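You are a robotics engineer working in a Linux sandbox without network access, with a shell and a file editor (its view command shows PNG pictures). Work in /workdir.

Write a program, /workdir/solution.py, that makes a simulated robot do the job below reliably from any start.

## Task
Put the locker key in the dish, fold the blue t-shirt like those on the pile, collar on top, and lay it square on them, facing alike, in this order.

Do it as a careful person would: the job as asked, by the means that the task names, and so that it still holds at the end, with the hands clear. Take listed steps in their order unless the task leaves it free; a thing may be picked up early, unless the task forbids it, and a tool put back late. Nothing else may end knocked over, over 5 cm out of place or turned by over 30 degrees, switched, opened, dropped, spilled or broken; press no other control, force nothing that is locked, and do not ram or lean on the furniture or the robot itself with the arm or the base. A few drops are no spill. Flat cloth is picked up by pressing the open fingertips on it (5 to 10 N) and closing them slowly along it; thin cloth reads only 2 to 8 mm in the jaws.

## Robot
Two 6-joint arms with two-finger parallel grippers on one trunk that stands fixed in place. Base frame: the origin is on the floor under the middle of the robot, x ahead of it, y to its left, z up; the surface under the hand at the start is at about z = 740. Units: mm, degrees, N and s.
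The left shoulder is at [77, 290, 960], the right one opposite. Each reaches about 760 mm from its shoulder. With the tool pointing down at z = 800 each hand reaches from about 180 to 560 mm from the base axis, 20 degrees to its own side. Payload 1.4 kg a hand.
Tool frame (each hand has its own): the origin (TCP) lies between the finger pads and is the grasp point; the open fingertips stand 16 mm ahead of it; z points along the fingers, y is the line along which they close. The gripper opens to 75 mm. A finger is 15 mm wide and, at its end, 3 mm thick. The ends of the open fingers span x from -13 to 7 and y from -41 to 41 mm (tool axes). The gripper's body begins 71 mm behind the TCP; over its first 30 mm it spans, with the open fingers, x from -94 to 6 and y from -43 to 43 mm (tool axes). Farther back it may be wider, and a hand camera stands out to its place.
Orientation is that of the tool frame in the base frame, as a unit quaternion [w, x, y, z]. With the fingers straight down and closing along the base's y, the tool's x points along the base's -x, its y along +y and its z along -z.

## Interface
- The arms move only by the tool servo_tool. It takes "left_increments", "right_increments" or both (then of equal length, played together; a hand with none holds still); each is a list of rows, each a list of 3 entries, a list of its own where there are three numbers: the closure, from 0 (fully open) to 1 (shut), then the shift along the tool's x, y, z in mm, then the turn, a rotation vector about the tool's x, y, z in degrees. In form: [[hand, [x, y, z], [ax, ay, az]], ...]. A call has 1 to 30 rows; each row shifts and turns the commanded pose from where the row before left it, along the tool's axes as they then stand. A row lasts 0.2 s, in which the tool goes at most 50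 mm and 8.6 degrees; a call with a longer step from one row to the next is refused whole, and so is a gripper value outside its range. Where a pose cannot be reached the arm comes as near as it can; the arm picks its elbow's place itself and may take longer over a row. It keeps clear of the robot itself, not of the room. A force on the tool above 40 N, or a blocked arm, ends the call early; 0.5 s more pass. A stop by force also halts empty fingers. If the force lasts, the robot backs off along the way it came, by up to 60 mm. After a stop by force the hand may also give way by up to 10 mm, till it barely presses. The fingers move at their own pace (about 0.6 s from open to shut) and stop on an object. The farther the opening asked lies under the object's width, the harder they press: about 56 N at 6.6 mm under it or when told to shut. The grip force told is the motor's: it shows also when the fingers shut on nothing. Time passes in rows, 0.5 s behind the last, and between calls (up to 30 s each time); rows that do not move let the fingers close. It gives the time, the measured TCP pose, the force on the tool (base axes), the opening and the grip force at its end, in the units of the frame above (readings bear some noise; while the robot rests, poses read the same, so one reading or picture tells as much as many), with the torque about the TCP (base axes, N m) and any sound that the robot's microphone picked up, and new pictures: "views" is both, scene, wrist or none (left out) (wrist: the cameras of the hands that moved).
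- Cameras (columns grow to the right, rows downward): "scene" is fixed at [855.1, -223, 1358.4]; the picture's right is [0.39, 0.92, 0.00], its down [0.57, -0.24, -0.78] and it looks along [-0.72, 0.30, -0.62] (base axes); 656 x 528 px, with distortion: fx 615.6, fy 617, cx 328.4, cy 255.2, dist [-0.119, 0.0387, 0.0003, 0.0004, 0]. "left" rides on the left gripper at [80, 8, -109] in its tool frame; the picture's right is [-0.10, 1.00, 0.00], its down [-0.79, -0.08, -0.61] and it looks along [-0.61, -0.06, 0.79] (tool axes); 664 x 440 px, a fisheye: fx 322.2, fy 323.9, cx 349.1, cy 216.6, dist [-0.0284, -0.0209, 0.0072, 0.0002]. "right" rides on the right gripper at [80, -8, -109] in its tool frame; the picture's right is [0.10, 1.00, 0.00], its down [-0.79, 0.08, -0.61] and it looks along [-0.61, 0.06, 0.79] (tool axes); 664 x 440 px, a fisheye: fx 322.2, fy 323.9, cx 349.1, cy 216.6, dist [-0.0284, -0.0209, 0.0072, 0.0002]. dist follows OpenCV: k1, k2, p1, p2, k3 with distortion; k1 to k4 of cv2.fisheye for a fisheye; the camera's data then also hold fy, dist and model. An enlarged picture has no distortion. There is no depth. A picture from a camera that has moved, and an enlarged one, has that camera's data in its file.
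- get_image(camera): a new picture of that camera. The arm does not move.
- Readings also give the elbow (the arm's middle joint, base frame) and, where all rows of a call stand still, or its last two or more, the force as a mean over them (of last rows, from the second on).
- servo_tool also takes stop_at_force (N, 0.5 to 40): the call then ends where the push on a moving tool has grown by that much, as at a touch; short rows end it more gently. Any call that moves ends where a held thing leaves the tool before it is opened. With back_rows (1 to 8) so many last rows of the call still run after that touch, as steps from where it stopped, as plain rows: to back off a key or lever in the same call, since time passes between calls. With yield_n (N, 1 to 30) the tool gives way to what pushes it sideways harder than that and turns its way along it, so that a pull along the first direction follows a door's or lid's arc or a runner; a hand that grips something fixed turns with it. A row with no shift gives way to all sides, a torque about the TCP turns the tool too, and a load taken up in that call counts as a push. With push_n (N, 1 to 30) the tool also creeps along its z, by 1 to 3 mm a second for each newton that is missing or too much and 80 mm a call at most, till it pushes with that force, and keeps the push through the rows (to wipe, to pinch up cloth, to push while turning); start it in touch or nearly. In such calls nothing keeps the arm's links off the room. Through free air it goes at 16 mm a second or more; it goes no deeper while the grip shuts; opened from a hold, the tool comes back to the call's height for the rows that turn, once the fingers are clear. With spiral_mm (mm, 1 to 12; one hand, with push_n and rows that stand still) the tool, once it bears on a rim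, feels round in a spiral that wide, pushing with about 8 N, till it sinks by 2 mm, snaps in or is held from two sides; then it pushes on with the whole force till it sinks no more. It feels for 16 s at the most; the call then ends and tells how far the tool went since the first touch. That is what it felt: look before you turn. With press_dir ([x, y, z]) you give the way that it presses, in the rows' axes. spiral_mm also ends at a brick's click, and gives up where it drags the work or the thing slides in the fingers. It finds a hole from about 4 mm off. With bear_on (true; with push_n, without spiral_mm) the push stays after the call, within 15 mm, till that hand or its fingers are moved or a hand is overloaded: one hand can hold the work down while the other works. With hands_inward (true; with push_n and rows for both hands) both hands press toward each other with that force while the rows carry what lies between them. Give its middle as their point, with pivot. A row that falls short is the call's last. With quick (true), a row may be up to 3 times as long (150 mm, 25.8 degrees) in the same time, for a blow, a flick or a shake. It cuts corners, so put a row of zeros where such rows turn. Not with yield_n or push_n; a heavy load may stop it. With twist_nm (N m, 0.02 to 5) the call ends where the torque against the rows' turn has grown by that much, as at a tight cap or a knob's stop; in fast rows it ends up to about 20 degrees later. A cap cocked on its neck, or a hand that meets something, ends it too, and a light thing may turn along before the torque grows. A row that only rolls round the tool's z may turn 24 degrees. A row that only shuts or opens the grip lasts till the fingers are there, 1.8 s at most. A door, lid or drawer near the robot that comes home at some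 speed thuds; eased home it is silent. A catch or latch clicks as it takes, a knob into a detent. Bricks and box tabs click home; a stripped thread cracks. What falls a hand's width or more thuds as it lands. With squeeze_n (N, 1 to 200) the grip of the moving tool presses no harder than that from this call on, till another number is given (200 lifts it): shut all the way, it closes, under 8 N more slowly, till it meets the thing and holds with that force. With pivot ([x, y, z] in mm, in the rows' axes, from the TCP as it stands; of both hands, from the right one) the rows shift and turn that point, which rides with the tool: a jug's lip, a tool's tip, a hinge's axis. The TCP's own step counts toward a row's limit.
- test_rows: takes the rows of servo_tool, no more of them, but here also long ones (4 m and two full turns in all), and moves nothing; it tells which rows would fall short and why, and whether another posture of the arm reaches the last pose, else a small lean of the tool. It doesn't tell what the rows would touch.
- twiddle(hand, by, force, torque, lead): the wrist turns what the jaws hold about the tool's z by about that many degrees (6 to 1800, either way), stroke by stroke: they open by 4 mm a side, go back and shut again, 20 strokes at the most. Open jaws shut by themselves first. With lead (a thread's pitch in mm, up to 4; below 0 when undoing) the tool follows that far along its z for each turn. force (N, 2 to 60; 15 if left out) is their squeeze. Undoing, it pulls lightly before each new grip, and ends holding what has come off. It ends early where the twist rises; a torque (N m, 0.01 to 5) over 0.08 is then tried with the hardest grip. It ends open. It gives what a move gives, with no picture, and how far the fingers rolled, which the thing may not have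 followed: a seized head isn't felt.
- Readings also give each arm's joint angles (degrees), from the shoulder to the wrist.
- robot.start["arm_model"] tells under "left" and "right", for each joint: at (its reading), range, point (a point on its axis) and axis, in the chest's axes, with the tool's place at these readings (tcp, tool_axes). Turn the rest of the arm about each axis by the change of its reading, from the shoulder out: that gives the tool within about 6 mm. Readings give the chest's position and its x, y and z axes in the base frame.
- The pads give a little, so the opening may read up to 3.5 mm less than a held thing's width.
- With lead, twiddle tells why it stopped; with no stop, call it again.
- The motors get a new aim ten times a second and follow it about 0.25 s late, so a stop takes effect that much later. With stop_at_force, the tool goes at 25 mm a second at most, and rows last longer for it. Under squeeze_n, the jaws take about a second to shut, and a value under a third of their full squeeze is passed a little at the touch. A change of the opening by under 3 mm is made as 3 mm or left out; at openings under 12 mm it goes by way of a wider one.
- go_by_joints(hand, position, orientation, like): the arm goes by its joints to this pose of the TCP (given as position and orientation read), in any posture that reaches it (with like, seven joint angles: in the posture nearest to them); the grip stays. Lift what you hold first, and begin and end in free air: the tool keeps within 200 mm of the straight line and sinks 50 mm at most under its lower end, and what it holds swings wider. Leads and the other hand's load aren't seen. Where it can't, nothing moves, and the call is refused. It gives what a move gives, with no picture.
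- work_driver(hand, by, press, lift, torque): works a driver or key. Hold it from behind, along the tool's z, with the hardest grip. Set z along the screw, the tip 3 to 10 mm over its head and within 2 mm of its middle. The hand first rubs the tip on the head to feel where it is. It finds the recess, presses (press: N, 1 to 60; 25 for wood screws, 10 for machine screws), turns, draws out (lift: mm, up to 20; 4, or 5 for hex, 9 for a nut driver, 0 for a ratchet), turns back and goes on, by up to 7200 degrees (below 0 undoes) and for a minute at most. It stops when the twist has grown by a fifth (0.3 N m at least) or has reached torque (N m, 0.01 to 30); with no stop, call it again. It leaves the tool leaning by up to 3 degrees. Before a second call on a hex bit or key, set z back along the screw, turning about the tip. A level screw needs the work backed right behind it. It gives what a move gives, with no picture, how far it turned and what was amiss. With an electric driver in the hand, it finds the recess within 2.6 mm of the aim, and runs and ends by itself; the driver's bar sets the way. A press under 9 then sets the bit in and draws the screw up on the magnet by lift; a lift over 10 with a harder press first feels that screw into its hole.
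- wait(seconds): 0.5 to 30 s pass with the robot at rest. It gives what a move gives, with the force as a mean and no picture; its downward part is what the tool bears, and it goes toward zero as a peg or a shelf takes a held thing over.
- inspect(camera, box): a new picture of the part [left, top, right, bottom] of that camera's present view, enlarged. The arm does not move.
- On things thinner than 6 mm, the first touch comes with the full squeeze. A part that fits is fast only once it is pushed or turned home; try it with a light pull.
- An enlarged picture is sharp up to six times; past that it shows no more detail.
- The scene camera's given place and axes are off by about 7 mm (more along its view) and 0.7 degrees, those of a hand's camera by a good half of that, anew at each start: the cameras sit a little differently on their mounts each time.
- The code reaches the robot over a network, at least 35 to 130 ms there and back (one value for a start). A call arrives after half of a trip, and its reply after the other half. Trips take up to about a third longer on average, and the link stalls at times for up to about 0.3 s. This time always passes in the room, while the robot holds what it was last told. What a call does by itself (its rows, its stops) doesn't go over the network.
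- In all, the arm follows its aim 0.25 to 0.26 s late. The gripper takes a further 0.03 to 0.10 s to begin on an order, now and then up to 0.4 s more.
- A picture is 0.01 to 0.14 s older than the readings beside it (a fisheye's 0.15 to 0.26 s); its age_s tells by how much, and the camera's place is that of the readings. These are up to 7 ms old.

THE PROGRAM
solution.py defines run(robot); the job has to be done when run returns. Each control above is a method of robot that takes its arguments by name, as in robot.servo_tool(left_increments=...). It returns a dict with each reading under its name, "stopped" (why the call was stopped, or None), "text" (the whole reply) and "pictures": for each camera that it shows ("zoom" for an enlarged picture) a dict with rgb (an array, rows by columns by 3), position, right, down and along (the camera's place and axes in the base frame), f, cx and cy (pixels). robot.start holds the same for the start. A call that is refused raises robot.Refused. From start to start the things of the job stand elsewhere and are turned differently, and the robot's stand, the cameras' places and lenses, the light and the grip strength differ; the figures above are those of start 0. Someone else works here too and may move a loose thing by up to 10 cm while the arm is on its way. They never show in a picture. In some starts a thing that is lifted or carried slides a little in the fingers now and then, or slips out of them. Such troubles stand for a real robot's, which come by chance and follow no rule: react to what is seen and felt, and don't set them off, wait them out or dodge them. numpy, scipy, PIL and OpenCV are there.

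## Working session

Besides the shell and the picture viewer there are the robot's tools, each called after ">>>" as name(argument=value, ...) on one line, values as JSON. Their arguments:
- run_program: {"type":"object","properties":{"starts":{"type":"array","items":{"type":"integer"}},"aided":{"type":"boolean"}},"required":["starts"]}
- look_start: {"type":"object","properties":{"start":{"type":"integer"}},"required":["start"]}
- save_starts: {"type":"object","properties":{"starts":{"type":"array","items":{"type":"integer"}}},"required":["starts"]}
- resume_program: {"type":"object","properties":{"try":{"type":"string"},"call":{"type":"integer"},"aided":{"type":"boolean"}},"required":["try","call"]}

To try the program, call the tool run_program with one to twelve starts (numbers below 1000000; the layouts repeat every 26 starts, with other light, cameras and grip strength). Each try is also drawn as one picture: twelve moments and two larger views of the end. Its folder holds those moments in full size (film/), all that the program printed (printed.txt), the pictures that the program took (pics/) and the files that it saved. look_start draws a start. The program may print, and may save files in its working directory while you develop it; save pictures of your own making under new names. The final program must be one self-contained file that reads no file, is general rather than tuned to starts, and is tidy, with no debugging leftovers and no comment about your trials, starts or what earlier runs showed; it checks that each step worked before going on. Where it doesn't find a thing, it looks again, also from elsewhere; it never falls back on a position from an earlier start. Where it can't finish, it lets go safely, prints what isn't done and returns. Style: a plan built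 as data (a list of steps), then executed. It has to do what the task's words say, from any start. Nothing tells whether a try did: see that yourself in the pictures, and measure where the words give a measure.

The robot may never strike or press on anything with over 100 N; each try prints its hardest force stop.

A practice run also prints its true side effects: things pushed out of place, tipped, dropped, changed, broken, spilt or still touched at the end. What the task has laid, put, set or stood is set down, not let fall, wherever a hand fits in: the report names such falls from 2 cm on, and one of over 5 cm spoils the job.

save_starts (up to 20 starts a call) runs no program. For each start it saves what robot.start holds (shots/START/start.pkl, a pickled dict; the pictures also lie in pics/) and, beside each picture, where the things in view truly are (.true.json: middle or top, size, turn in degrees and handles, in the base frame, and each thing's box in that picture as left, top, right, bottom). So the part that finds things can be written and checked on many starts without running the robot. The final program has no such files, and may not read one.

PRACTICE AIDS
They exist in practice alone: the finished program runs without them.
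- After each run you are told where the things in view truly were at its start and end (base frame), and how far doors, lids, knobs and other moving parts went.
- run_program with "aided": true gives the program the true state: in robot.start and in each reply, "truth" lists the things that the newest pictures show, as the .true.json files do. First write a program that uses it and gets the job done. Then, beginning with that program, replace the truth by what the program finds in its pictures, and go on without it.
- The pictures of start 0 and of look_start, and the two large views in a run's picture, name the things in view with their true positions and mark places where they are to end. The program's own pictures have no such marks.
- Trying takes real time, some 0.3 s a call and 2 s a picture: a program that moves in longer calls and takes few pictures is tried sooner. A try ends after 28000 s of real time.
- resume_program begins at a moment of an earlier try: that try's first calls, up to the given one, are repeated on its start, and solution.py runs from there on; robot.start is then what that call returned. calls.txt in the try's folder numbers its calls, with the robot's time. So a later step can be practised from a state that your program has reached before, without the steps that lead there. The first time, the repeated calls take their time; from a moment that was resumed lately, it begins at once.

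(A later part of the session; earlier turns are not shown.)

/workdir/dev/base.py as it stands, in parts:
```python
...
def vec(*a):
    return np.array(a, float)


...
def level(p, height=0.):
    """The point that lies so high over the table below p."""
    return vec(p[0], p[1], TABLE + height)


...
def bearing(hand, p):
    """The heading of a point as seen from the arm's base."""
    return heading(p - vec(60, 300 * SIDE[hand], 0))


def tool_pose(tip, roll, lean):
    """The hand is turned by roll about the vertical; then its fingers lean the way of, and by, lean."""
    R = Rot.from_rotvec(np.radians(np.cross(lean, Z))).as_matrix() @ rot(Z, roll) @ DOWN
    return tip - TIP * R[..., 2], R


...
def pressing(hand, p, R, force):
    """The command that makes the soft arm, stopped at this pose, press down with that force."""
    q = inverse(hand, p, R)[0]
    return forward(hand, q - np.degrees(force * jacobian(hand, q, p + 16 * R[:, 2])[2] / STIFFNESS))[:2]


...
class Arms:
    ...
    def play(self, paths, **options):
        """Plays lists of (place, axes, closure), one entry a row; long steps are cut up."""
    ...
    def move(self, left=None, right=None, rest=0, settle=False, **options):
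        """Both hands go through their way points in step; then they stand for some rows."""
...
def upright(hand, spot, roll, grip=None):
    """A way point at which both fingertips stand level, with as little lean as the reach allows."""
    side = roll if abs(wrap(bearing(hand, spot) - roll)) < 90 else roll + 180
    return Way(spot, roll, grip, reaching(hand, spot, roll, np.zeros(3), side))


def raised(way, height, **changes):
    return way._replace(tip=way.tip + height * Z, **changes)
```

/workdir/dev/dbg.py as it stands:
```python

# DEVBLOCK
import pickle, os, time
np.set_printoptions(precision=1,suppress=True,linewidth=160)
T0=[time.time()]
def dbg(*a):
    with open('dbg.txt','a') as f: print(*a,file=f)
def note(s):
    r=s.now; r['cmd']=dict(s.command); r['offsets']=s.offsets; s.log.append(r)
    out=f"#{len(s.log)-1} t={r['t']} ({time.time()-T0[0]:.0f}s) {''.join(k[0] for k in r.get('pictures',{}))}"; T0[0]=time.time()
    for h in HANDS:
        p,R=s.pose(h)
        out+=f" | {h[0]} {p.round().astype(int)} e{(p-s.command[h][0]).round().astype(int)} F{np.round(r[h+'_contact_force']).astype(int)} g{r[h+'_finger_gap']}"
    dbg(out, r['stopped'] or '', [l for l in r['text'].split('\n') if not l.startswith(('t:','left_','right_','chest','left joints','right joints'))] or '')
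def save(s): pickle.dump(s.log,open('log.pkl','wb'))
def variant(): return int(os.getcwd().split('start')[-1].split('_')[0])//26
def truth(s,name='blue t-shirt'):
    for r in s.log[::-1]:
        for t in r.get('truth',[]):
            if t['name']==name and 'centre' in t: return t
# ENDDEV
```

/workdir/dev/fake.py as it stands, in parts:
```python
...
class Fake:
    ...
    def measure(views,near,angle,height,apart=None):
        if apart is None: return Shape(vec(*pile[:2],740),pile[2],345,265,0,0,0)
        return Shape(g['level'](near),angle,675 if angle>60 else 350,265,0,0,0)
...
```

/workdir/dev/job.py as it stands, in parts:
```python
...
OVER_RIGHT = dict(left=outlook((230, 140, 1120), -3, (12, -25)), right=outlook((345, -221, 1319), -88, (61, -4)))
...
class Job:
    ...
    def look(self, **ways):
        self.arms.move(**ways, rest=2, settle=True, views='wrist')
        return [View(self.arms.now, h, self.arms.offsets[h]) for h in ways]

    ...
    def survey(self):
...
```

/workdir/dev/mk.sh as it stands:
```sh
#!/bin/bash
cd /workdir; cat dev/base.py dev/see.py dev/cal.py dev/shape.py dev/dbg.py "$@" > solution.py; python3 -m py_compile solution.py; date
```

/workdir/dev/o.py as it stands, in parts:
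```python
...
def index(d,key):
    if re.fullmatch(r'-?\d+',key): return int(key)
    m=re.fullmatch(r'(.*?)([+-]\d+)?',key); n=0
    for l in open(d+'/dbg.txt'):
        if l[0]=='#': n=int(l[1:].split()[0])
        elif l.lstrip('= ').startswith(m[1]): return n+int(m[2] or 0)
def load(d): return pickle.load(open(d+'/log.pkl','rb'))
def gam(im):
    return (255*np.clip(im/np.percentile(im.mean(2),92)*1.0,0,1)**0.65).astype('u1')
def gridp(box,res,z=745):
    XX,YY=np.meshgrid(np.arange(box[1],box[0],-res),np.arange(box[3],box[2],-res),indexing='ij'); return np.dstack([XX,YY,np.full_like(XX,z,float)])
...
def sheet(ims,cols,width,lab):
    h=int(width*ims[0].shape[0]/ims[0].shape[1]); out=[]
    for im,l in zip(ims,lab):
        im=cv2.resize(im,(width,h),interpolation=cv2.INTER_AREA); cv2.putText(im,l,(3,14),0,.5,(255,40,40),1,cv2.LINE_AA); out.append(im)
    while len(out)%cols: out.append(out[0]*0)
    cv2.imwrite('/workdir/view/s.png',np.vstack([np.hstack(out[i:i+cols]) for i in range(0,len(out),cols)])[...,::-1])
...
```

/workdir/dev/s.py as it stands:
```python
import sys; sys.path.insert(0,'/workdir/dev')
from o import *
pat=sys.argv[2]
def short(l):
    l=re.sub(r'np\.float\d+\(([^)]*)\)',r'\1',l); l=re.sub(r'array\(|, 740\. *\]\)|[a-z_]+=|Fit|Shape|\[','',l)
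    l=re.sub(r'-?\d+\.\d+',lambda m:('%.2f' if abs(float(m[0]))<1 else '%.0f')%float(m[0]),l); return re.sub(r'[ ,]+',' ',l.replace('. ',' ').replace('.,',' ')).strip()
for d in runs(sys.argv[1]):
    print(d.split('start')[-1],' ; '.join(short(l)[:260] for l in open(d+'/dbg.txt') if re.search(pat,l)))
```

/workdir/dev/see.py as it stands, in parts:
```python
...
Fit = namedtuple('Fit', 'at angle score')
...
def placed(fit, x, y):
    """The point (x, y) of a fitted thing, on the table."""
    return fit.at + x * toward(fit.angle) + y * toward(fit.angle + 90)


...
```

View /workdir/view/a.png

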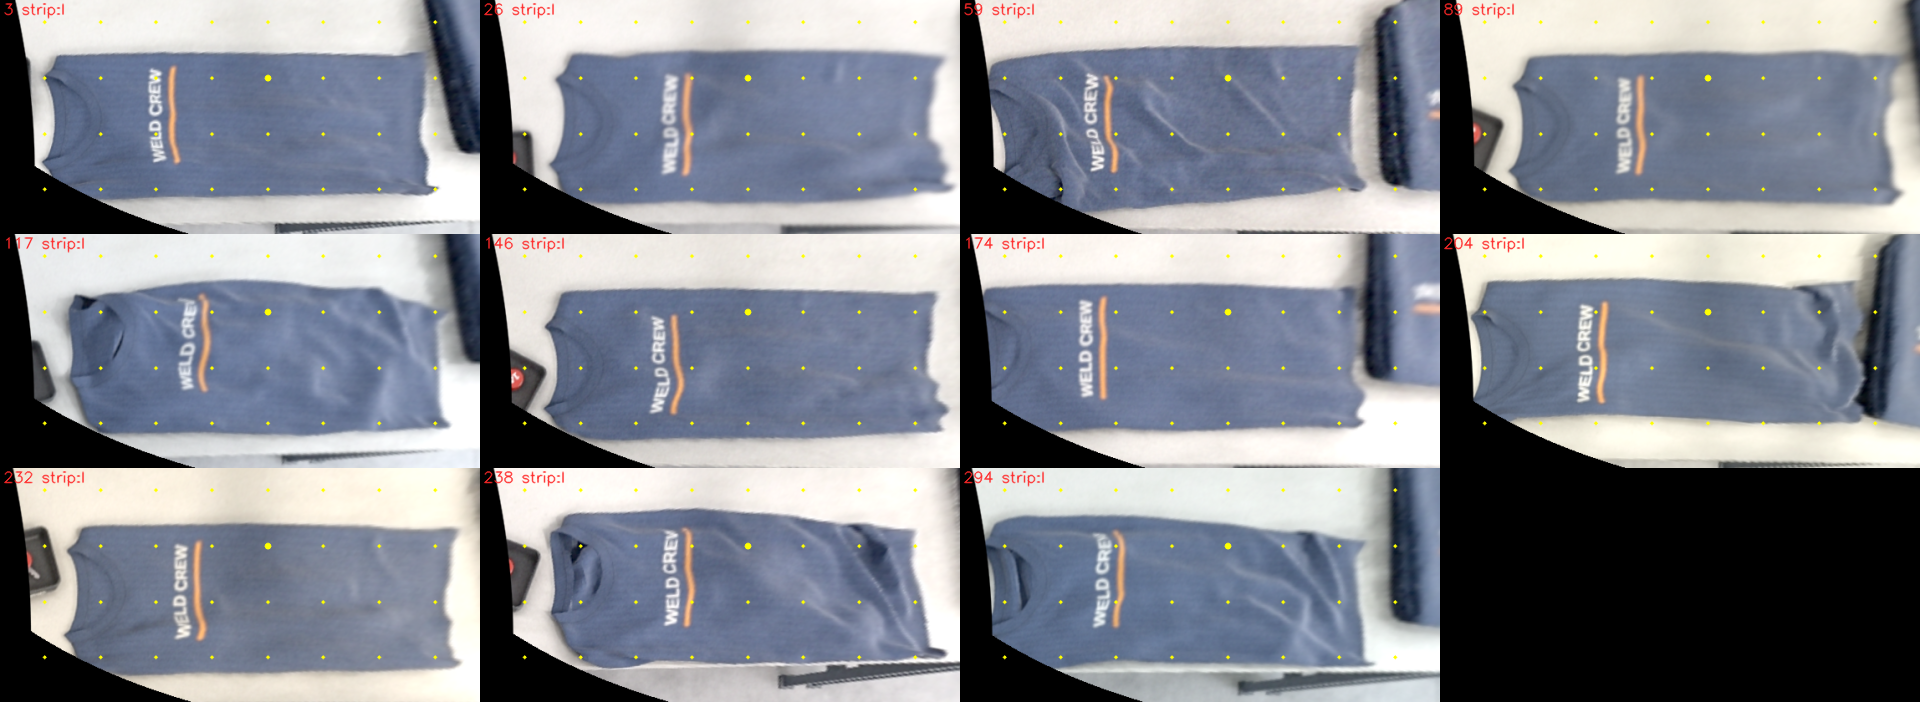

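View /workdir/view/b.png

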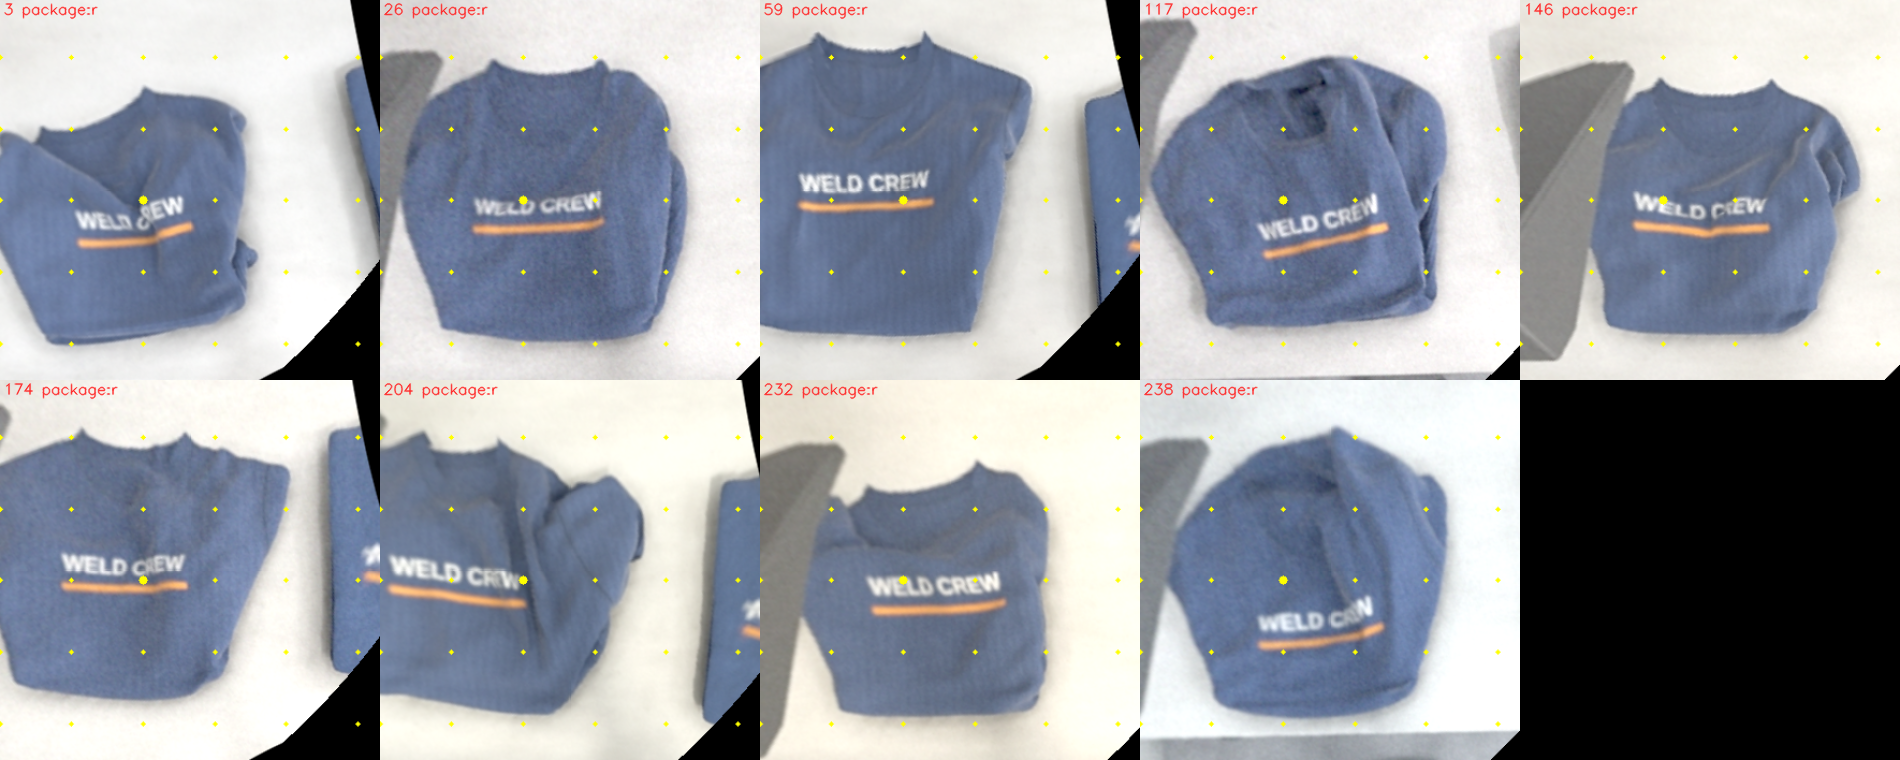

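View /workdir/view/s.png

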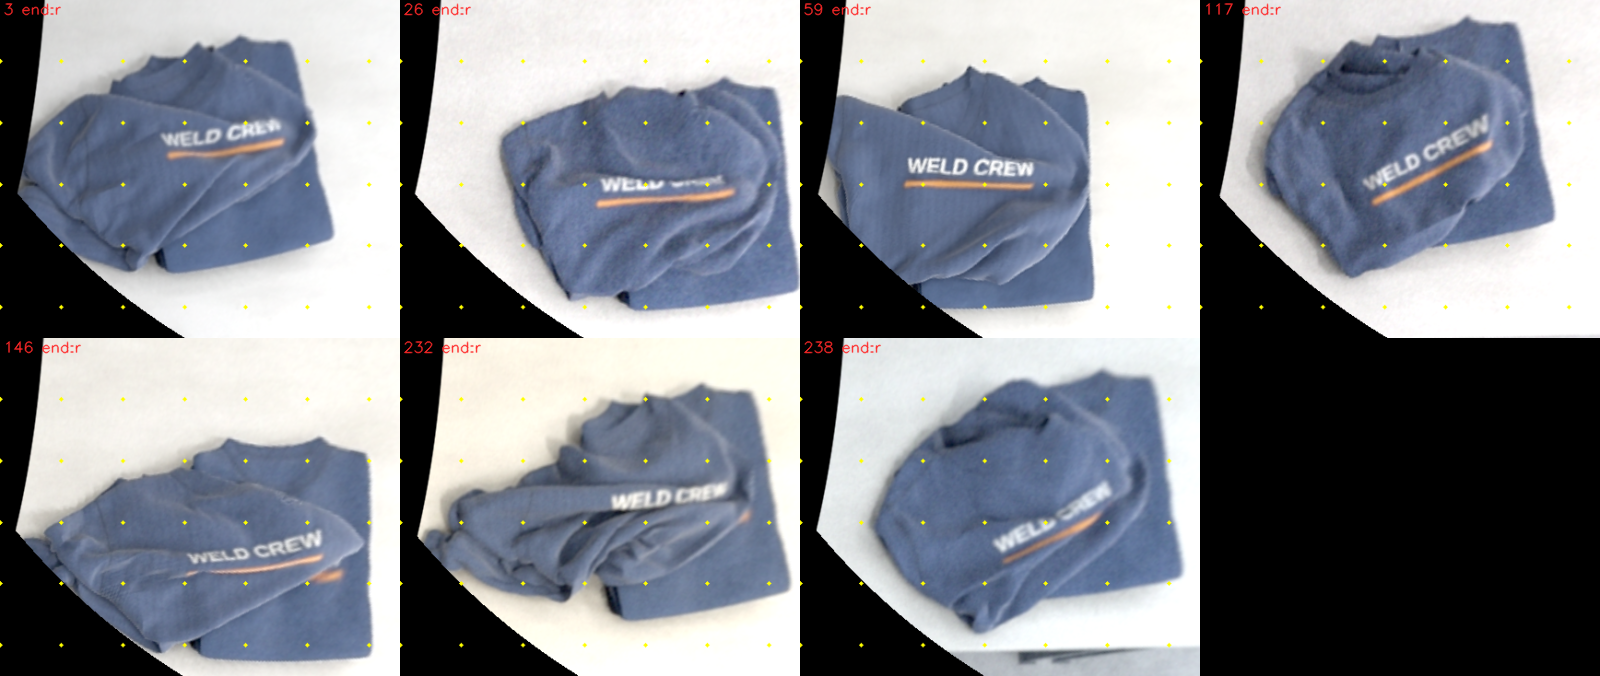

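```bash
cd /workdir && cat > dev/e11.py <<'EOF'
def piles(j):
    j.look(right=OVER_RIGHT['right'])
    t=[t for t in j.arms.now['truth'] if 'folded' in t['name']]
    dbg('T',[(a['centre'],a['yaw']+90) for a in t]); return Fit(level(t[0]['centre']),t[0]['yaw']+90,1)
def run(robot):
    v=variant()%12
    j=Job(robot); a=j.arms
    try:
        j.survey(); p=piles(j)
        force=[4,8,14][v%3]; grip=[0.,1.][v//3%2]
        for at,d in (((0,0),vec(-60,0,0)),((-120,0),vec(-30,80,0))):
            s=placed(p,*at)+39*Z; w=upright('right',s,bearing('right',s)+90*(grip==0)*0,grip)
            a.move(right=[raised(w,150),raised(w,30)])
            path=[]
            for t in [0,0,0]+list(np.linspace(0,1,7))+[1]:
                u=upright('right',s+t*d,w.roll); P,R=tool_pose(u.tip+4*Z,u.roll,u.lean); path.append((*pressing('right',P,R,force),grip))
            a.play(dict(right=path)); a.way['right']=u._replace(grip=grip)
            a.move(right=raised(u,150))
            p=piles(j)
        # side pushes
        for at,d in (((-120,-150),vec(0,70,0)),):
            s=placed(p,*at)+6*Z; w=upright('right',s,p.angle+90*0,1.)
            a.move(right=[raised(w,150),raised(w,50),w._replace(step=20),upright('right',s+d,w.roll)._replace(step=12)],rest=1)
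            a.move(right=[w._replace(tip=s+d*.7),raised(w,150)])
            p=piles(j)
    except Trouble as e: dbg('TROUBLE',e); print(e)
    finally: save(j.arms)
EOF
dev/mk.sh dev/job.py dev/e11.py
```

```text
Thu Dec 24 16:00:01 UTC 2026
```

>>> run_program(starts=[24,50,76,102,128,154], aided=true)

```text
start 24: the program crashed; ended at 21 s after 4 calls; force stops 0; side effects: none; picture: runs/017_start24/film.png
truly, at the start (base frame, mm): locker key middle [328.0, -306.0, 748.0], turned 100.0 degrees; dish top [479.0, 326.0, 744.0], turned -75.0 degrees; blue t-shirt middle [467.0, -84.0, 755.0], its own corners (two of the hem, then the upper outer ends) [[648.0, 204.0, 742.0], [287.0, 176.0, 742.0], [372.0, -88.0, 741.0], [561.0, -69.0, 741.0]], the middle of its top edge [453.0, -171.0, 772.0], 39% lying open; dish middle [479.0, 326.0, 752.0], turned -75.0 degrees; folded blue t-shirt middle [542.0, -533.0, 769.0], turned -82.0 degrees; folded blue t-shirt middle [558.0, -530.0, 749.0], turned -85.0 degrees
truly, at the end (base frame, mm): locker key middle [328.0, -306.0, 748.0], turned 100.0 degrees; dish top [479.0, 326.0, 744.0], turned -75.0 degrees; blue t-shirt middle [467.0, -84.0, 755.0], its own corners (two of the hem, then the upper outer ends) [[648.0, 204.0, 742.0], [287.0, 176.0, 742.0], [372.0, -88.0, 741.0], [561.0, -69.0, 741.0]], the middle of its top edge [453.0, -171.0, 772.0], 39% lying open
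Traceback (most recent call last):
  File "solution.py", line 840, in run
    j.survey(); p=piles(j)
                  ~~~~~^^^
  File "solution.py", line 835, in piles
    dbg('T',[(a['centre'],a['yaw']+90) for a in t]); return Fit(level(t[0]['centre']),t[0]['yaw']+90,1)
                                                                      ~^^^
IndexError: list index out of range

start 50: the program crashed; ended at 22 s after 4 calls; force stops 0; side effects: none; picture: runs/017_start50/film.png
truly, at the start (base frame, mm): locker key middle [328.0, -306.0, 748.0], turned 100.0 degrees; dish top [479.0, 326.0, 744.0], turned -75.0 degrees; blue t-shirt middle [467.0, -84.0, 755.0], its own corners (two of the hem, then the upper outer ends) [[648.0, 204.0, 742.0], [287.0, 176.0, 742.0], [372.0, -88.0, 741.0], [561.0, -69.0, 741.0]], the middle of its top edge [453.0, -171.0, 772.0], 39% lying open; dish middle [479.0, 326.0, 752.0], turned -75.0 degrees
truly, at the end (base frame, mm): locker key middle [328.0, -306.0, 748.0], turned 100.0 degrees; dish top [479.0, 326.0, 744.0], turned -75.0 degrees; blue t-shirt middle [467.0, -84.0, 755.0], its own corners (two of the hem, then the upper outer ends) [[648.0, 204.0, 742.0], [287.0, 176.0, 742.0], [372.0, -88.0, 741.0], [561.0, -69.0, 741.0]], the middle of its top edge [453.0, -171.0, 772.0], 39% lying open
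Traceback (most recent call last):
  File "solution.py", line 840, in run
    j.survey(); p=piles(j)
                  ~~~~~^^^
  File "solution.py", line 835, in piles
    dbg('T',[(a['centre'],a['yaw']+90) for a in t]); return Fit(level(t[0]['centre']),t[0]['yaw']+90,1)
                                                                      ~^^^
IndexError: list index out of range

start 76: the program crashed; ended at 22 s after 4 calls; force stops 0; side effects: none; picture: runs/017_start76/film.png
truly, at the start (base frame, mm): locker key middle [328.0, -306.0, 748.0], turned 100.0 degrees; dish top [479.0, 326.0, 744.0], turned -75.0 degrees; blue t-shirt middle [467.0, -84.0, 755.0], its own corners (two of the hem, then the upper outer ends) [[648.0, 204.0, 742.0], [287.0, 176.0, 742.0], [372.0, -88.0, 741.0], [561.0, -69.0, 741.0]], the middle of its top edge [453.0, -171.0, 772.0], 39% lying open; dish middle [479.0, 326.0, 752.0], turned -75.0 degrees
truly, at the end (base frame, mm): locker key middle [328.0, -306.0, 748.0], turned 100.0 degrees; dish top [479.0, 326.0, 744.0], turned -75.0 degrees; blue t-shirt middle [467.0, -84.0, 755.0], its own corners (two of the hem, then the upper outer ends) [[648.0, 204.0, 742.0], [287.0, 176.0, 742.0], [372.0, -88.0, 741.0], [561.0, -69.0, 741.0]], the middle of its top edge [453.0, -171.0, 772.0], 39% lying open
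Traceback (most recent call last):
  File "solution.py", line 840, in run
    j.survey(); p=piles(j)
                  ~~~~~^^^
  File "solution.py", line 835, in piles
    dbg('T',[(a['centre'],a['yaw']+90) for a in t]); return Fit(level(t[0]['centre']),t[0]['yaw']+90,1)
                                                                      ~^^^
IndexError: list index out of range

start 102: the program crashed; ended at 22 s after 4 calls; force stops 0; side effects: none; picture: runs/017_start102/film.png
truly, at the start (base frame, mm): locker key middle [328.0, -306.0, 748.0], turned 100.0 degrees; dish top [479.0, 326.0, 744.0], turned -75.0 degrees; blue t-shirt middle [467.0, -84.0, 755.0], its own corners (two of the hem, then the upper outer ends) [[648.0, 204.0, 742.0], [287.0, 176.0, 742.0], [372.0, -88.0, 741.0], [561.0, -69.0, 741.0]], the middle of its top edge [453.0, -171.0, 772.0], 39% lying open; dish middle [479.0, 326.0, 752.0], turned -75.0 degrees
truly, at the end (base frame, mm): locker key middle [328.0, -306.0, 748.0], turned 100.0 degrees; dish top [479.0, 326.0, 744.0], turned -75.0 degrees; blue t-shirt middle [467.0, -84.0, 755.0], its own corners (two of the hem, then the upper outer ends) [[648.0, 204.0, 742.0], [287.0, 176.0, 742.0], [372.0, -88.0, 741.0], [561.0, -69.0, 741.0]], the middle of its top edge [453.0, -171.0, 772.0], 39% lying open
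Traceback (most recent call last):
  File "solution.py", line 840, in run
    j.survey(); p=piles(j)
                  ~~~~~^^^
  File "solution.py", line 835, in piles
    dbg('T',[(a['centre'],a['yaw']+90) for a in t]); return Fit(level(t[0]['centre']),t[0]['yaw']+90,1)
                                                                      ~^^^
IndexError: list index out of range

start 128: the program crashed; ended at 22 s after 4 calls; force stops 0; side effects: none; picture: runs/017_start128/film.png
truly, at the start (base frame, mm): locker key middle [328.0, -306.0, 748.0], turned 100.0 degrees; dish top [479.0, 326.0, 744.0], turned -75.0 degrees; blue t-shirt middle [467.0, -84.0, 755.0], its own corners (two of the hem, then the upper outer ends) [[648.0, 204.0, 742.0], [287.0, 176.0, 742.0], [372.0, -88.0, 741.0], [561.0, -69.0, 741.0]], the middle of its top edge [453.0, -171.0, 772.0], 39% lying open; dish middle [479.0, 326.0, 752.0], turned -75.0 degrees
truly, at the end (base frame, mm): locker key middle [328.0, -306.0, 748.0], turned 100.0 degrees; dish top [479.0, 326.0, 744.0], turned -75.0 degrees; blue t-shirt middle [467.0, -84.0, 755.0], its own corners (two of the hem, then the upper outer ends) [[648.0, 204.0, 742.0], [287.0, 176.0, 742.0], [372.0, -88.0, 741.0], [561.0, -69.0, 741.0]], the middle of its top edge [453.0, -171.0, 772.0], 39% lying open
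Traceback (most recent call last):
  File "solution.py", line 840, in run
    j.survey(); p=piles(j)
                  ~~~~~^^^
  File "solution.py", line 835, in piles
    dbg('T',[(a['centre'],a['yaw']+90) for a in t]); return Fit(level(t[0]['centre']),t[0]['yaw']+90,1)
                                                                      ~^^^
IndexError: list index out of range

start 154: the program crashed; ended at 22 s after 4 calls; force stops 0; side effects: none; picture: runs/017_start154/film.png
truly, at the start (base frame, mm): locker key middle [328.0, -306.0, 748.0], turned 100.0 degrees; dish top [479.0, 326.0, 744.0], turned -75.0 degrees; blue t-shirt middle [467.0, -84.0, 755.0], its own corners (two of the hem, then the upper outer ends) [[648.0, 204.0, 742.0], [287.0, 176.0, 742.0], [372.0, -88.0, 741.0], [561.0, -69.0, 741.0]], the middle of its top edge [453.0, -171.0, 772.0], 39% lying open; dish middle [479.0, 326.0, 752.0], turned -75.0 degrees
truly, at the end (base frame, mm): locker key middle [328.0, -306.0, 748.0], turned 100.0 degrees; dish top [479.0, 326.0, 744.0], turned -75.0 degrees; blue t-shirt middle [467.0, -84.0, 755.0], its own corners (two of the hem, then the upper outer ends) [[648.0, 204.0, 742.0], [287.0, 176.0, 742.0], [372.0, -88.0, 741.0], [561.0, -69.0, 741.0]], the middle of its top edge [453.0, -171.0, 772.0], 39% lying open
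Traceback (most recent call last):
  File "solution.py", line 840, in run
    j.survey(); p=piles(j)
                  ~~~~~^^^
  File "solution.py", line 835, in piles
    dbg('T',[(a['centre'],a['yaw']+90) for a in t]); return Fit(level(t[0]['centre']),t[0]['yaw']+90,1)
                                                                      ~^^^
IndexError: list index out of range
```

```bash
cd /workdir; python3 dev/s.py 017 '^T' | cut -c1-420; grep -h '^#' runs/017_start50/dbg.txt | cut -d'|' -f1,3 | cut -c1-120 | tail -14
```

```text
24 T ]
50 T ]
76 T ]
102 T ]
128 T ]
154 T ]
#1 t=4.8 (4s) rl | r [ 229 -146 1126] e[ 2  0 -4] F[-1 -1 -2] g74.9  
#2 t=8.9 (5s) rl | r [ 334 -220 1324] e[ 0  1 -1] F[2 0 3] g74.9  
#3 t=14.4 (5s) rl | r [ 300 -429 1250] e[ 2 -1  0] F[0 0 1] g74.9  
#4 t=21.7 (7s) r | r [ 342 -219 1337] e[ 0  1 -1] F[ 0 -1 -1] g74.9  
```

```bash
cd /workdir && python3 - <<'EOF'
s=open('dev/e11.py').read()
a=s.index('def piles'); b=s.index('def run')
s='''def piles(j):
    p=measure(j.look(right=OVER_RIGHT['right']),j.pile.at,j.pile.angle,34.); j.pile=p
    dbg('T',p[:4]); return p
'''+s[b:]
open('dev/e11.py','w').write(s)
EOF
dev/mk.sh dev/job.py dev/e11.py
```

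```text
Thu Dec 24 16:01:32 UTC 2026
```

>>> run_program(starts=[24,50,76,128], aided=true)

```text
start 24: the program ran to its end; ended at 59 s after 16 calls; force stops 0; side effects: crew pile was pushed out of place; picture: runs/018_start24/film.png
truly, at the start (base frame, mm): locker key middle [328.0, -306.0, 748.0], turned 100.0 degrees; dish top [479.0, 326.0, 744.0], turned -75.0 degrees; blue t-shirt middle [467.0, -84.0, 755.0], its own corners (two of the hem, then the upper outer ends) [[648.0, 204.0, 742.0], [287.0, 176.0, 742.0], [372.0, -88.0, 741.0], [561.0, -69.0, 741.0]], the middle of its top edge [453.0, -171.0, 772.0], 39% lying open; dish middle [479.0, 326.0, 752.0], turned -75.0 degrees; folded blue t-shirt middle [542.0, -533.0, 769.0], turned -82.0 degrees; folded blue t-shirt middle [558.0, -530.0, 749.0], turned -85.0 degrees
truly, at the end (base frame, mm): locker key middle [327.0, -302.0, 748.0], turned 100.0 degrees; dish top [479.0, 326.0, 744.0], turned -75.0 degrees; blue t-shirt middle [466.0, -84.0, 755.0], its own corners (two of the hem, then the upper outer ends) [[648.0, 204.0, 742.0], [287.0, 176.0, 742.0], [372.0, -88.0, 741.0], [561.0, -69.0, 741.0]], the middle of its top edge [452.0, -171.0, 772.0], 39% lying open

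start 50: the program ran to its end; ended at 39 s after 10 calls; force stops 1, the hardest at 40 N; side effects: crew pile is still touched; picture: runs/018_start50/film.png
truly, at the start (base frame, mm): locker key middle [328.0, -306.0, 748.0], turned 100.0 degrees; dish top [479.0, 326.0, 744.0], turned -75.0 degrees; blue t-shirt middle [467.0, -84.0, 755.0], its own corners (two of the hem, then the upper outer ends) [[648.0, 204.0, 742.0], [287.0, 176.0, 742.0], [372.0, -88.0, 741.0], [561.0, -69.0, 741.0]], the middle of its top edge [453.0, -171.0, 772.0], 39% lying open; dish middle [479.0, 326.0, 752.0], turned -75.0 degrees
truly, at the end (base frame, mm): locker key middle [328.0, -306.0, 748.0], turned 100.0 degrees; dish top [479.0, 326.0, 744.0], turned -75.0 degrees; blue t-shirt middle [467.0, -84.0, 755.0], its own corners (two of the hem, then the upper outer ends) [[648.0, 204.0, 742.0], [287.0, 176.0, 742.0], [372.0, -88.0, 741.0], [561.0, -69.0, 741.0]], the middle of its top edge [453.0, -171.0, 772.0], 39% lying open; folded blue t-shirt middle [509.0, -535.0, 768.0], turned -83.0 degrees; folded blue t-shirt middle [526.0, -533.0, 749.0], turned -85.0 degrees
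the arm stopped: stopped in row 3 (right hand): the force on the tool passed its limit at 40 N (the readings are from after the stop); the commanded pose is now the measured one

start 76: the program ran to its end; ended at 39 s after 10 calls; force stops 1, the hardest at 40 N; side effects: crew pile is still touched; picture: runs/018_start76/film.png
truly, at the start (base frame, mm): locker key middle [328.0, -306.0, 748.0], turned 100.0 degrees; dish top [479.0, 326.0, 744.0], turned -75.0 degrees; blue t-shirt middle [467.0, -84.0, 755.0], its own corners (two of the hem, then the upper outer ends) [[648.0, 204.0, 742.0], [287.0, 176.0, 742.0], [372.0, -88.0, 741.0], [561.0, -69.0, 741.0]], the middle of its top edge [453.0, -171.0, 772.0], 39% lying open; dish middle [479.0, 326.0, 752.0], turned -75.0 degrees
truly, at the end (base frame, mm): locker key middle [328.0, -306.0, 748.0], turned 100.0 degrees; dish top [479.0, 326.0, 744.0], turned -75.0 degrees; blue t-shirt middle [467.0, -84.0, 755.0], its own corners (two of the hem, then the upper outer ends) [[648.0, 204.0, 742.0], [287.0, 176.0, 742.0], [372.0, -88.0, 741.0], [561.0, -69.0, 741.0]], the middle of its top edge [453.0, -171.0, 772.0], 39% lying open; folded blue t-shirt middle [507.0, -537.0, 769.0], turned -83.0 degrees; folded blue t-shirt middle [525.0, -536.0, 749.0], turned -86.0 degrees
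the arm stopped: stopped in row 3 (right hand): the force on the tool passed its limit at 40 N (the readings are from after the stop); the commanded pose is now the measured one

start 128: the program ran to its end; ended at 39 s after 10 calls; force stops 1, the hardest at 40 N; side effects: crew pile is still touched; picture: runs/018_start128/film.png
truly, at the start (base frame, mm): locker key middle [328.0, -306.0, 748.0], turned 100.0 degrees; dish top [479.0, 326.0, 744.0], turned -75.0 degrees; blue t-shirt middle [467.0, -84.0, 755.0], its own corners (two of the hem, then the upper outer ends) [[648.0, 204.0, 742.0], [287.0, 176.0, 742.0], [372.0, -88.0, 741.0], [561.0, -69.0, 741.0]], the middle of its top edge [453.0, -171.0, 772.0], 39% lying open; dish middle [479.0, 326.0, 752.0], turned -75.0 degrees
truly, at the end (base frame, mm): locker key middle [328.0, -306.0, 748.0], turned 100.0 degrees; dish top [479.0, 326.0, 744.0], turned -75.0 degrees; blue t-shirt middle [467.0, -84.0, 755.0], its own corners (two of the hem, then the upper outer ends) [[648.0, 204.0, 742.0], [287.0, 176.0, 742.0], [372.0, -88.0, 741.0], [561.0, -69.0, 741.0]], the middle of its top edge [453.0, -171.0, 772.0], 39% lying open; folded blue t-shirt middle [513.0, -533.0, 769.0], turned -81.0 degrees; folded blue t-shirt middle [529.0, -528.0, 749.0], turned -83.0 degrees
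the arm stopped: stopped in row 3 (right hand): the force on the tool passed its limit at 40 N (the readings are from after the stop); the commanded pose is now the measured one
```

```bash
cd /workdir; python3 dev/s.py 018 '^T' | cut -c1-420; grep -h '^#' runs/018_start50/dbg.txt | cut -d'|' -f1,3 | cut -c1-120 | tail -12; python3 dev/o.py 018 4 300 250,800,-750,-200 4:r 8:r 12:r 15:r
```

```text
24 T ( 521 -524 740 ]) 7 347 277) ; T ( 499 -527 740 ]) 7 347 277) ; T ( 481 -447 740 ]) 50 325 327) ; T ( 464 -419 740 ]) 65 324 316)
50 T ( 520 -516 740 ]) 7 345 276) ; T ( 489 -518 740 ]) 7 347 276) ; TROUBLE the arm stopped: stopped in row 3 (right hand): the force on the tool passed its limit at 40 N (the readings are from after the stop); the commanded pose is now the measured one
76 T ( 519 -527 740 ]) 7 349 280) ; T ( 485 -531 740 ]) 6 350 280) ; TROUBLE the arm stopped: stopped in row 3 (right hand): the force on the tool passed its limit at 40 N (the readings are from after the stop); the commanded pose is now the measured one
128 T ( 515 -517 740 ]) 7 348 278) ; T ( 487 -518 740 ]) 9 348 279) ; TROUBLE the arm stopped: stopped in row 3 (right hand): the force on the tool passed its limit at 40 N (the readings are from after the stop); the commanded pose is now the measured one
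#1 t=4.9 (4s) rl | r [ 228 -146 1127] e[ 2  0 -3] F[-1 -1 -2] g74.9  
#2 t=8.9 (4s) rl | r [ 335 -220 1325] e[1 1 0] F[1 0 1] g74.9  
#3 t=14.4 (4s) rl | r [ 301 -430 1250] e[ 3 -2  0] F[0 0 1] g74.9  
#4 t=21.6 (7s) r | r [ 343 -220 1338] e[1 0 0] F[ 0 -1 -2] g74.9  
#5 t=25.4 (2s)  | r [ 534 -520  832] e[ 4  2 12] F[1 1 3] g74.9  
#6 t=28.4 (3s)  | r [ 496 -524  794] e[35 -6 26] F[ 9 -1  7] g74.9  
#7 t=30.1 (2s)  | r [ 474 -523  933] e[ 4  0 -7] F[-6  4 -3] g74.9  
#8 t=33.9 (3s) r | r [ 344 -220 1337] e[ 2  1 -1] F[ 0 -1  1] g74.9  
#9 t=37.5 (2s)  | r [ 381 -543  826] e[ 1 -1  7] F[ 2 -2  2] g74.9  
#10 t=38.5 (1s)  | r [ 378 -541  795] e[ 35 -84  16] F[ 2 -1  1] g74.9 stopped in row 3 (right hand): the force on the t
missing /workdir/runs/018_start24 15:r
missing /workdir/runs/018_start50 12:r
missing /workdir/runs/018_start50 15:r
missing /workdir/runs/018_start76 12:r
missing /workdir/runs/018_start76 15:r
missing /workdir/runs/018_start128 12:r
missing /workdir/runs/018_start128 15:r
```

View /workdir/view/s.png

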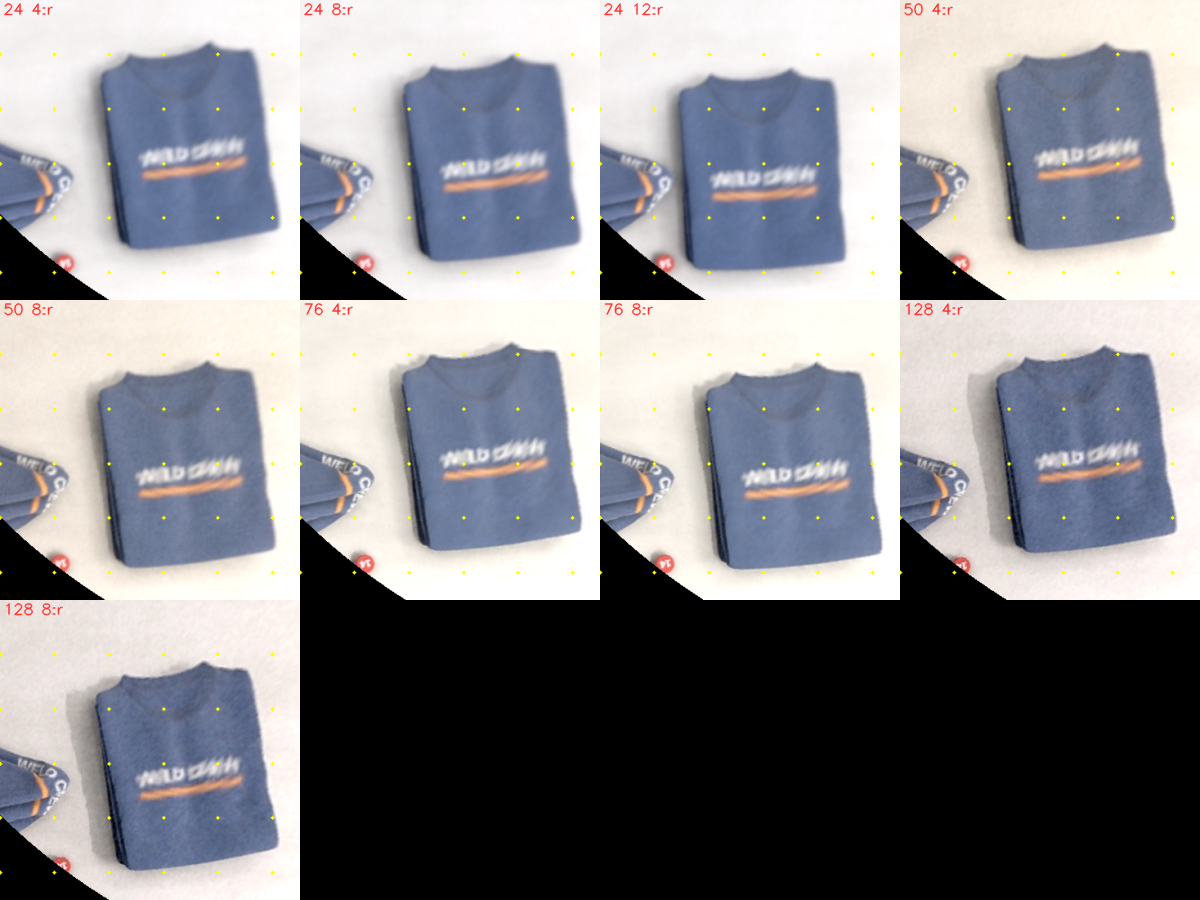

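```bash
cd /workdir && grep -h "out of reach\|stopped in" runs/014*/dbg.txt runs/016*/dbg.txt | grep '^#' | sed 's/.*g[0-9.]* //' | cut -c1-420 | sort -u | head -7; grep -B6 TROUBLE runs/016_start275/dbg.txt runs/016_start89/dbg.txt -h | cut -c1-140; python3 dev/o.py 016_26+275+238+89 4 450 100,1100,-900,900 3:l
```

```text
 ["right hand out of reach, approached as far as the arm can: row 2 (row 2: the arm would meet the robot's body; short by 16.0 mm and 0.0 degrees)"]
 ["right hand out of reach, approached as far as the arm can: row 5 (row 5: the arm would meet the robot's body; short by 10.0 mm and 1.0 degrees)"]
 ["right hand out of reach, approached as far as the arm can: row 6 (row 6: the arm would meet the robot's body; short by 10.0 mm and 1.0 degrees)"]
 ["right hand out of reach, approached as far as the arm can: row 6 (row 6: the arm would meet the robot's body; short by 12.0 mm and 2.0 degrees)"]
 ['left hand out of reach, approached as far as the arm can: row 13 (row 13: the arm would meet the other arm; short by 13.0 mm and 2.0 degrees)', 'right hand out of reach, approached as far as the arm can: row 13 (row 13: the arm would meet the other arm; short by 20.0 mm and 2.0 degrees)']
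 ['left hand out of reach, approached as far as the arm can: row 13 (row 13: the arm would meet the other arm; short by 14.0 mm and 2.0 degrees)', 'right hand out of reach, approached as far as the arm can: row 13 (row 13: the arm would meet the other arm; short by 19.0 mm and 2.0 degrees)']
 ['left hand out of reach, approached as far as the arm can: row 13 (row 13: the arm would meet the other arm; short by 16.0 mm and 2.0 degrees)', 'right hand out of reach, approached as far as the arm can: row 13 (row 13: the arm would meet the other arm; short by 23.0 mm and 2.0 degrees)']
#19 t=57.5 (20s)  | l [ 307  433 1254] e[2 2 2] F[0 1 0] g75.0 | r [285 277 770] e[ 9 26 46] F[2 3 9] g2.9  
#20 t=60.7 (38s)  | l [ 307  433 1254] e[2 2 2] F[-1  1  0] g75.0 | r [ 312 -104  808] e[-2  0 -1] F[3 4 0] g2.7  
#21 t=62.5 (18s) l | l [ 307  431 1253] e[1 0 1] F[-1  1 -3] g75.0 | r [ 312 -105  808] e[-2  0 -1] F[ 2  3 -1] g2.7  
F Fit(at=array([408., 300., 740.]), angle=-41.0, score=0.4969896376132965)
#22 t=65.4 (31s)  | l [410 271 818] e[-3  4  2] F[-4  1  0] g45.0 | r [ 312 -105  809] e[-2  0 -1] F[ 2  3 -1] g2.7  
#23 t=68.6 (43s)  | l [411 266 756] e[ 7  0 15] F[-2  0  8] g0.0 | r [ 312 -105  809] e[-2  0 -1] F[ 2  3 -1] g2.7  
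TROUBLE the left hand has no cloth
--
#38 t=123.5 (7s) rl | l [ 305  436 1251] e[ 4  0 -3] F[ 2 -1 -2] g72.8 | r [ 305 -433 1262] e[1 0 1] F[ 0  1 -2] g72.8  
strip Shape(at=array([407.5,  20.1, 740. ]), angle=np.float64(89.18531954721792), length=np.float64(658.0063957727407), width=np.float64(263
#39 t=126.0 (2s)  | l [ 385  250 1059] e[ 1 -3 -2] F[-3  1 -2] g72.8 | r [ 460 -205 1067] e[ 3 -7  3] F[-6 -2 -5] g72.8  
choice [(-25, 14), (19, 16)]
#40 t=128.7 (3s)  | l [296  -6 824] e[ 1 -4  4] F[0 0 2] g44.7 | r [533  -2 831] e[ 4 -3  7] F[-2 -2  0] g44.7  
#41 t=132.0 (30s)  | l [298   0 761] e[12 -8 18] F[-1  2 10] g0.0 | r [534   1 765] e[18  9 33] F[8 6 8] g3.1  
TROUBLE the left hand has no cloth
```

```bash
cd /workdir && python3 - <<'EOF'
import sys; sys.path.insert(0,'dev')
from o import *
ims=[];lab=[]
for n in (10,2,9,14):
    r=pickle.load(open(f'shots/{n}/start.pkl','rb')); c=r['pictures']['scene']
    box=(100,1100,-900,900); P=gridp(box,3.,740); d=(P-c['position'])@np.c_[c['right'],c['down'],c['along']]
    uv=cv2.projectPoints(d.reshape(-1,3),np.zeros(3),np.zeros(3),np.array([[c['f'],0,c['cx']],[0,c['fy'],c['cy']],[0,0,1.]]),np.array(c['dist'],float))[0].reshape(P.shape[:2]+(2,)).astype('f4')
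    uv[(d[...,2]<50)|(np.hypot(d[...,0],d[...,1])>d[...,2])]=-9
    im=cv2.remap(gam(c['rgb']),uv[...,0],uv[...,1],1)
    for x in range(200,1100,100):
        for y in range(-900,1000,100): cv2.circle(im,(int((900-y)/3),int((1100-x)/3)),4 if y==0 and x==500 else 2,(255,255,0),-1)
    ims.append(im); lab.append(str(n))
a=cv2.imread('view/s.png'); sheet(ims,4,450,lab); cv2.imwrite('view/s.png',np.vstack([a,cv2.imread('view/s.png')]))
EOF
```

```text
(no output)
```

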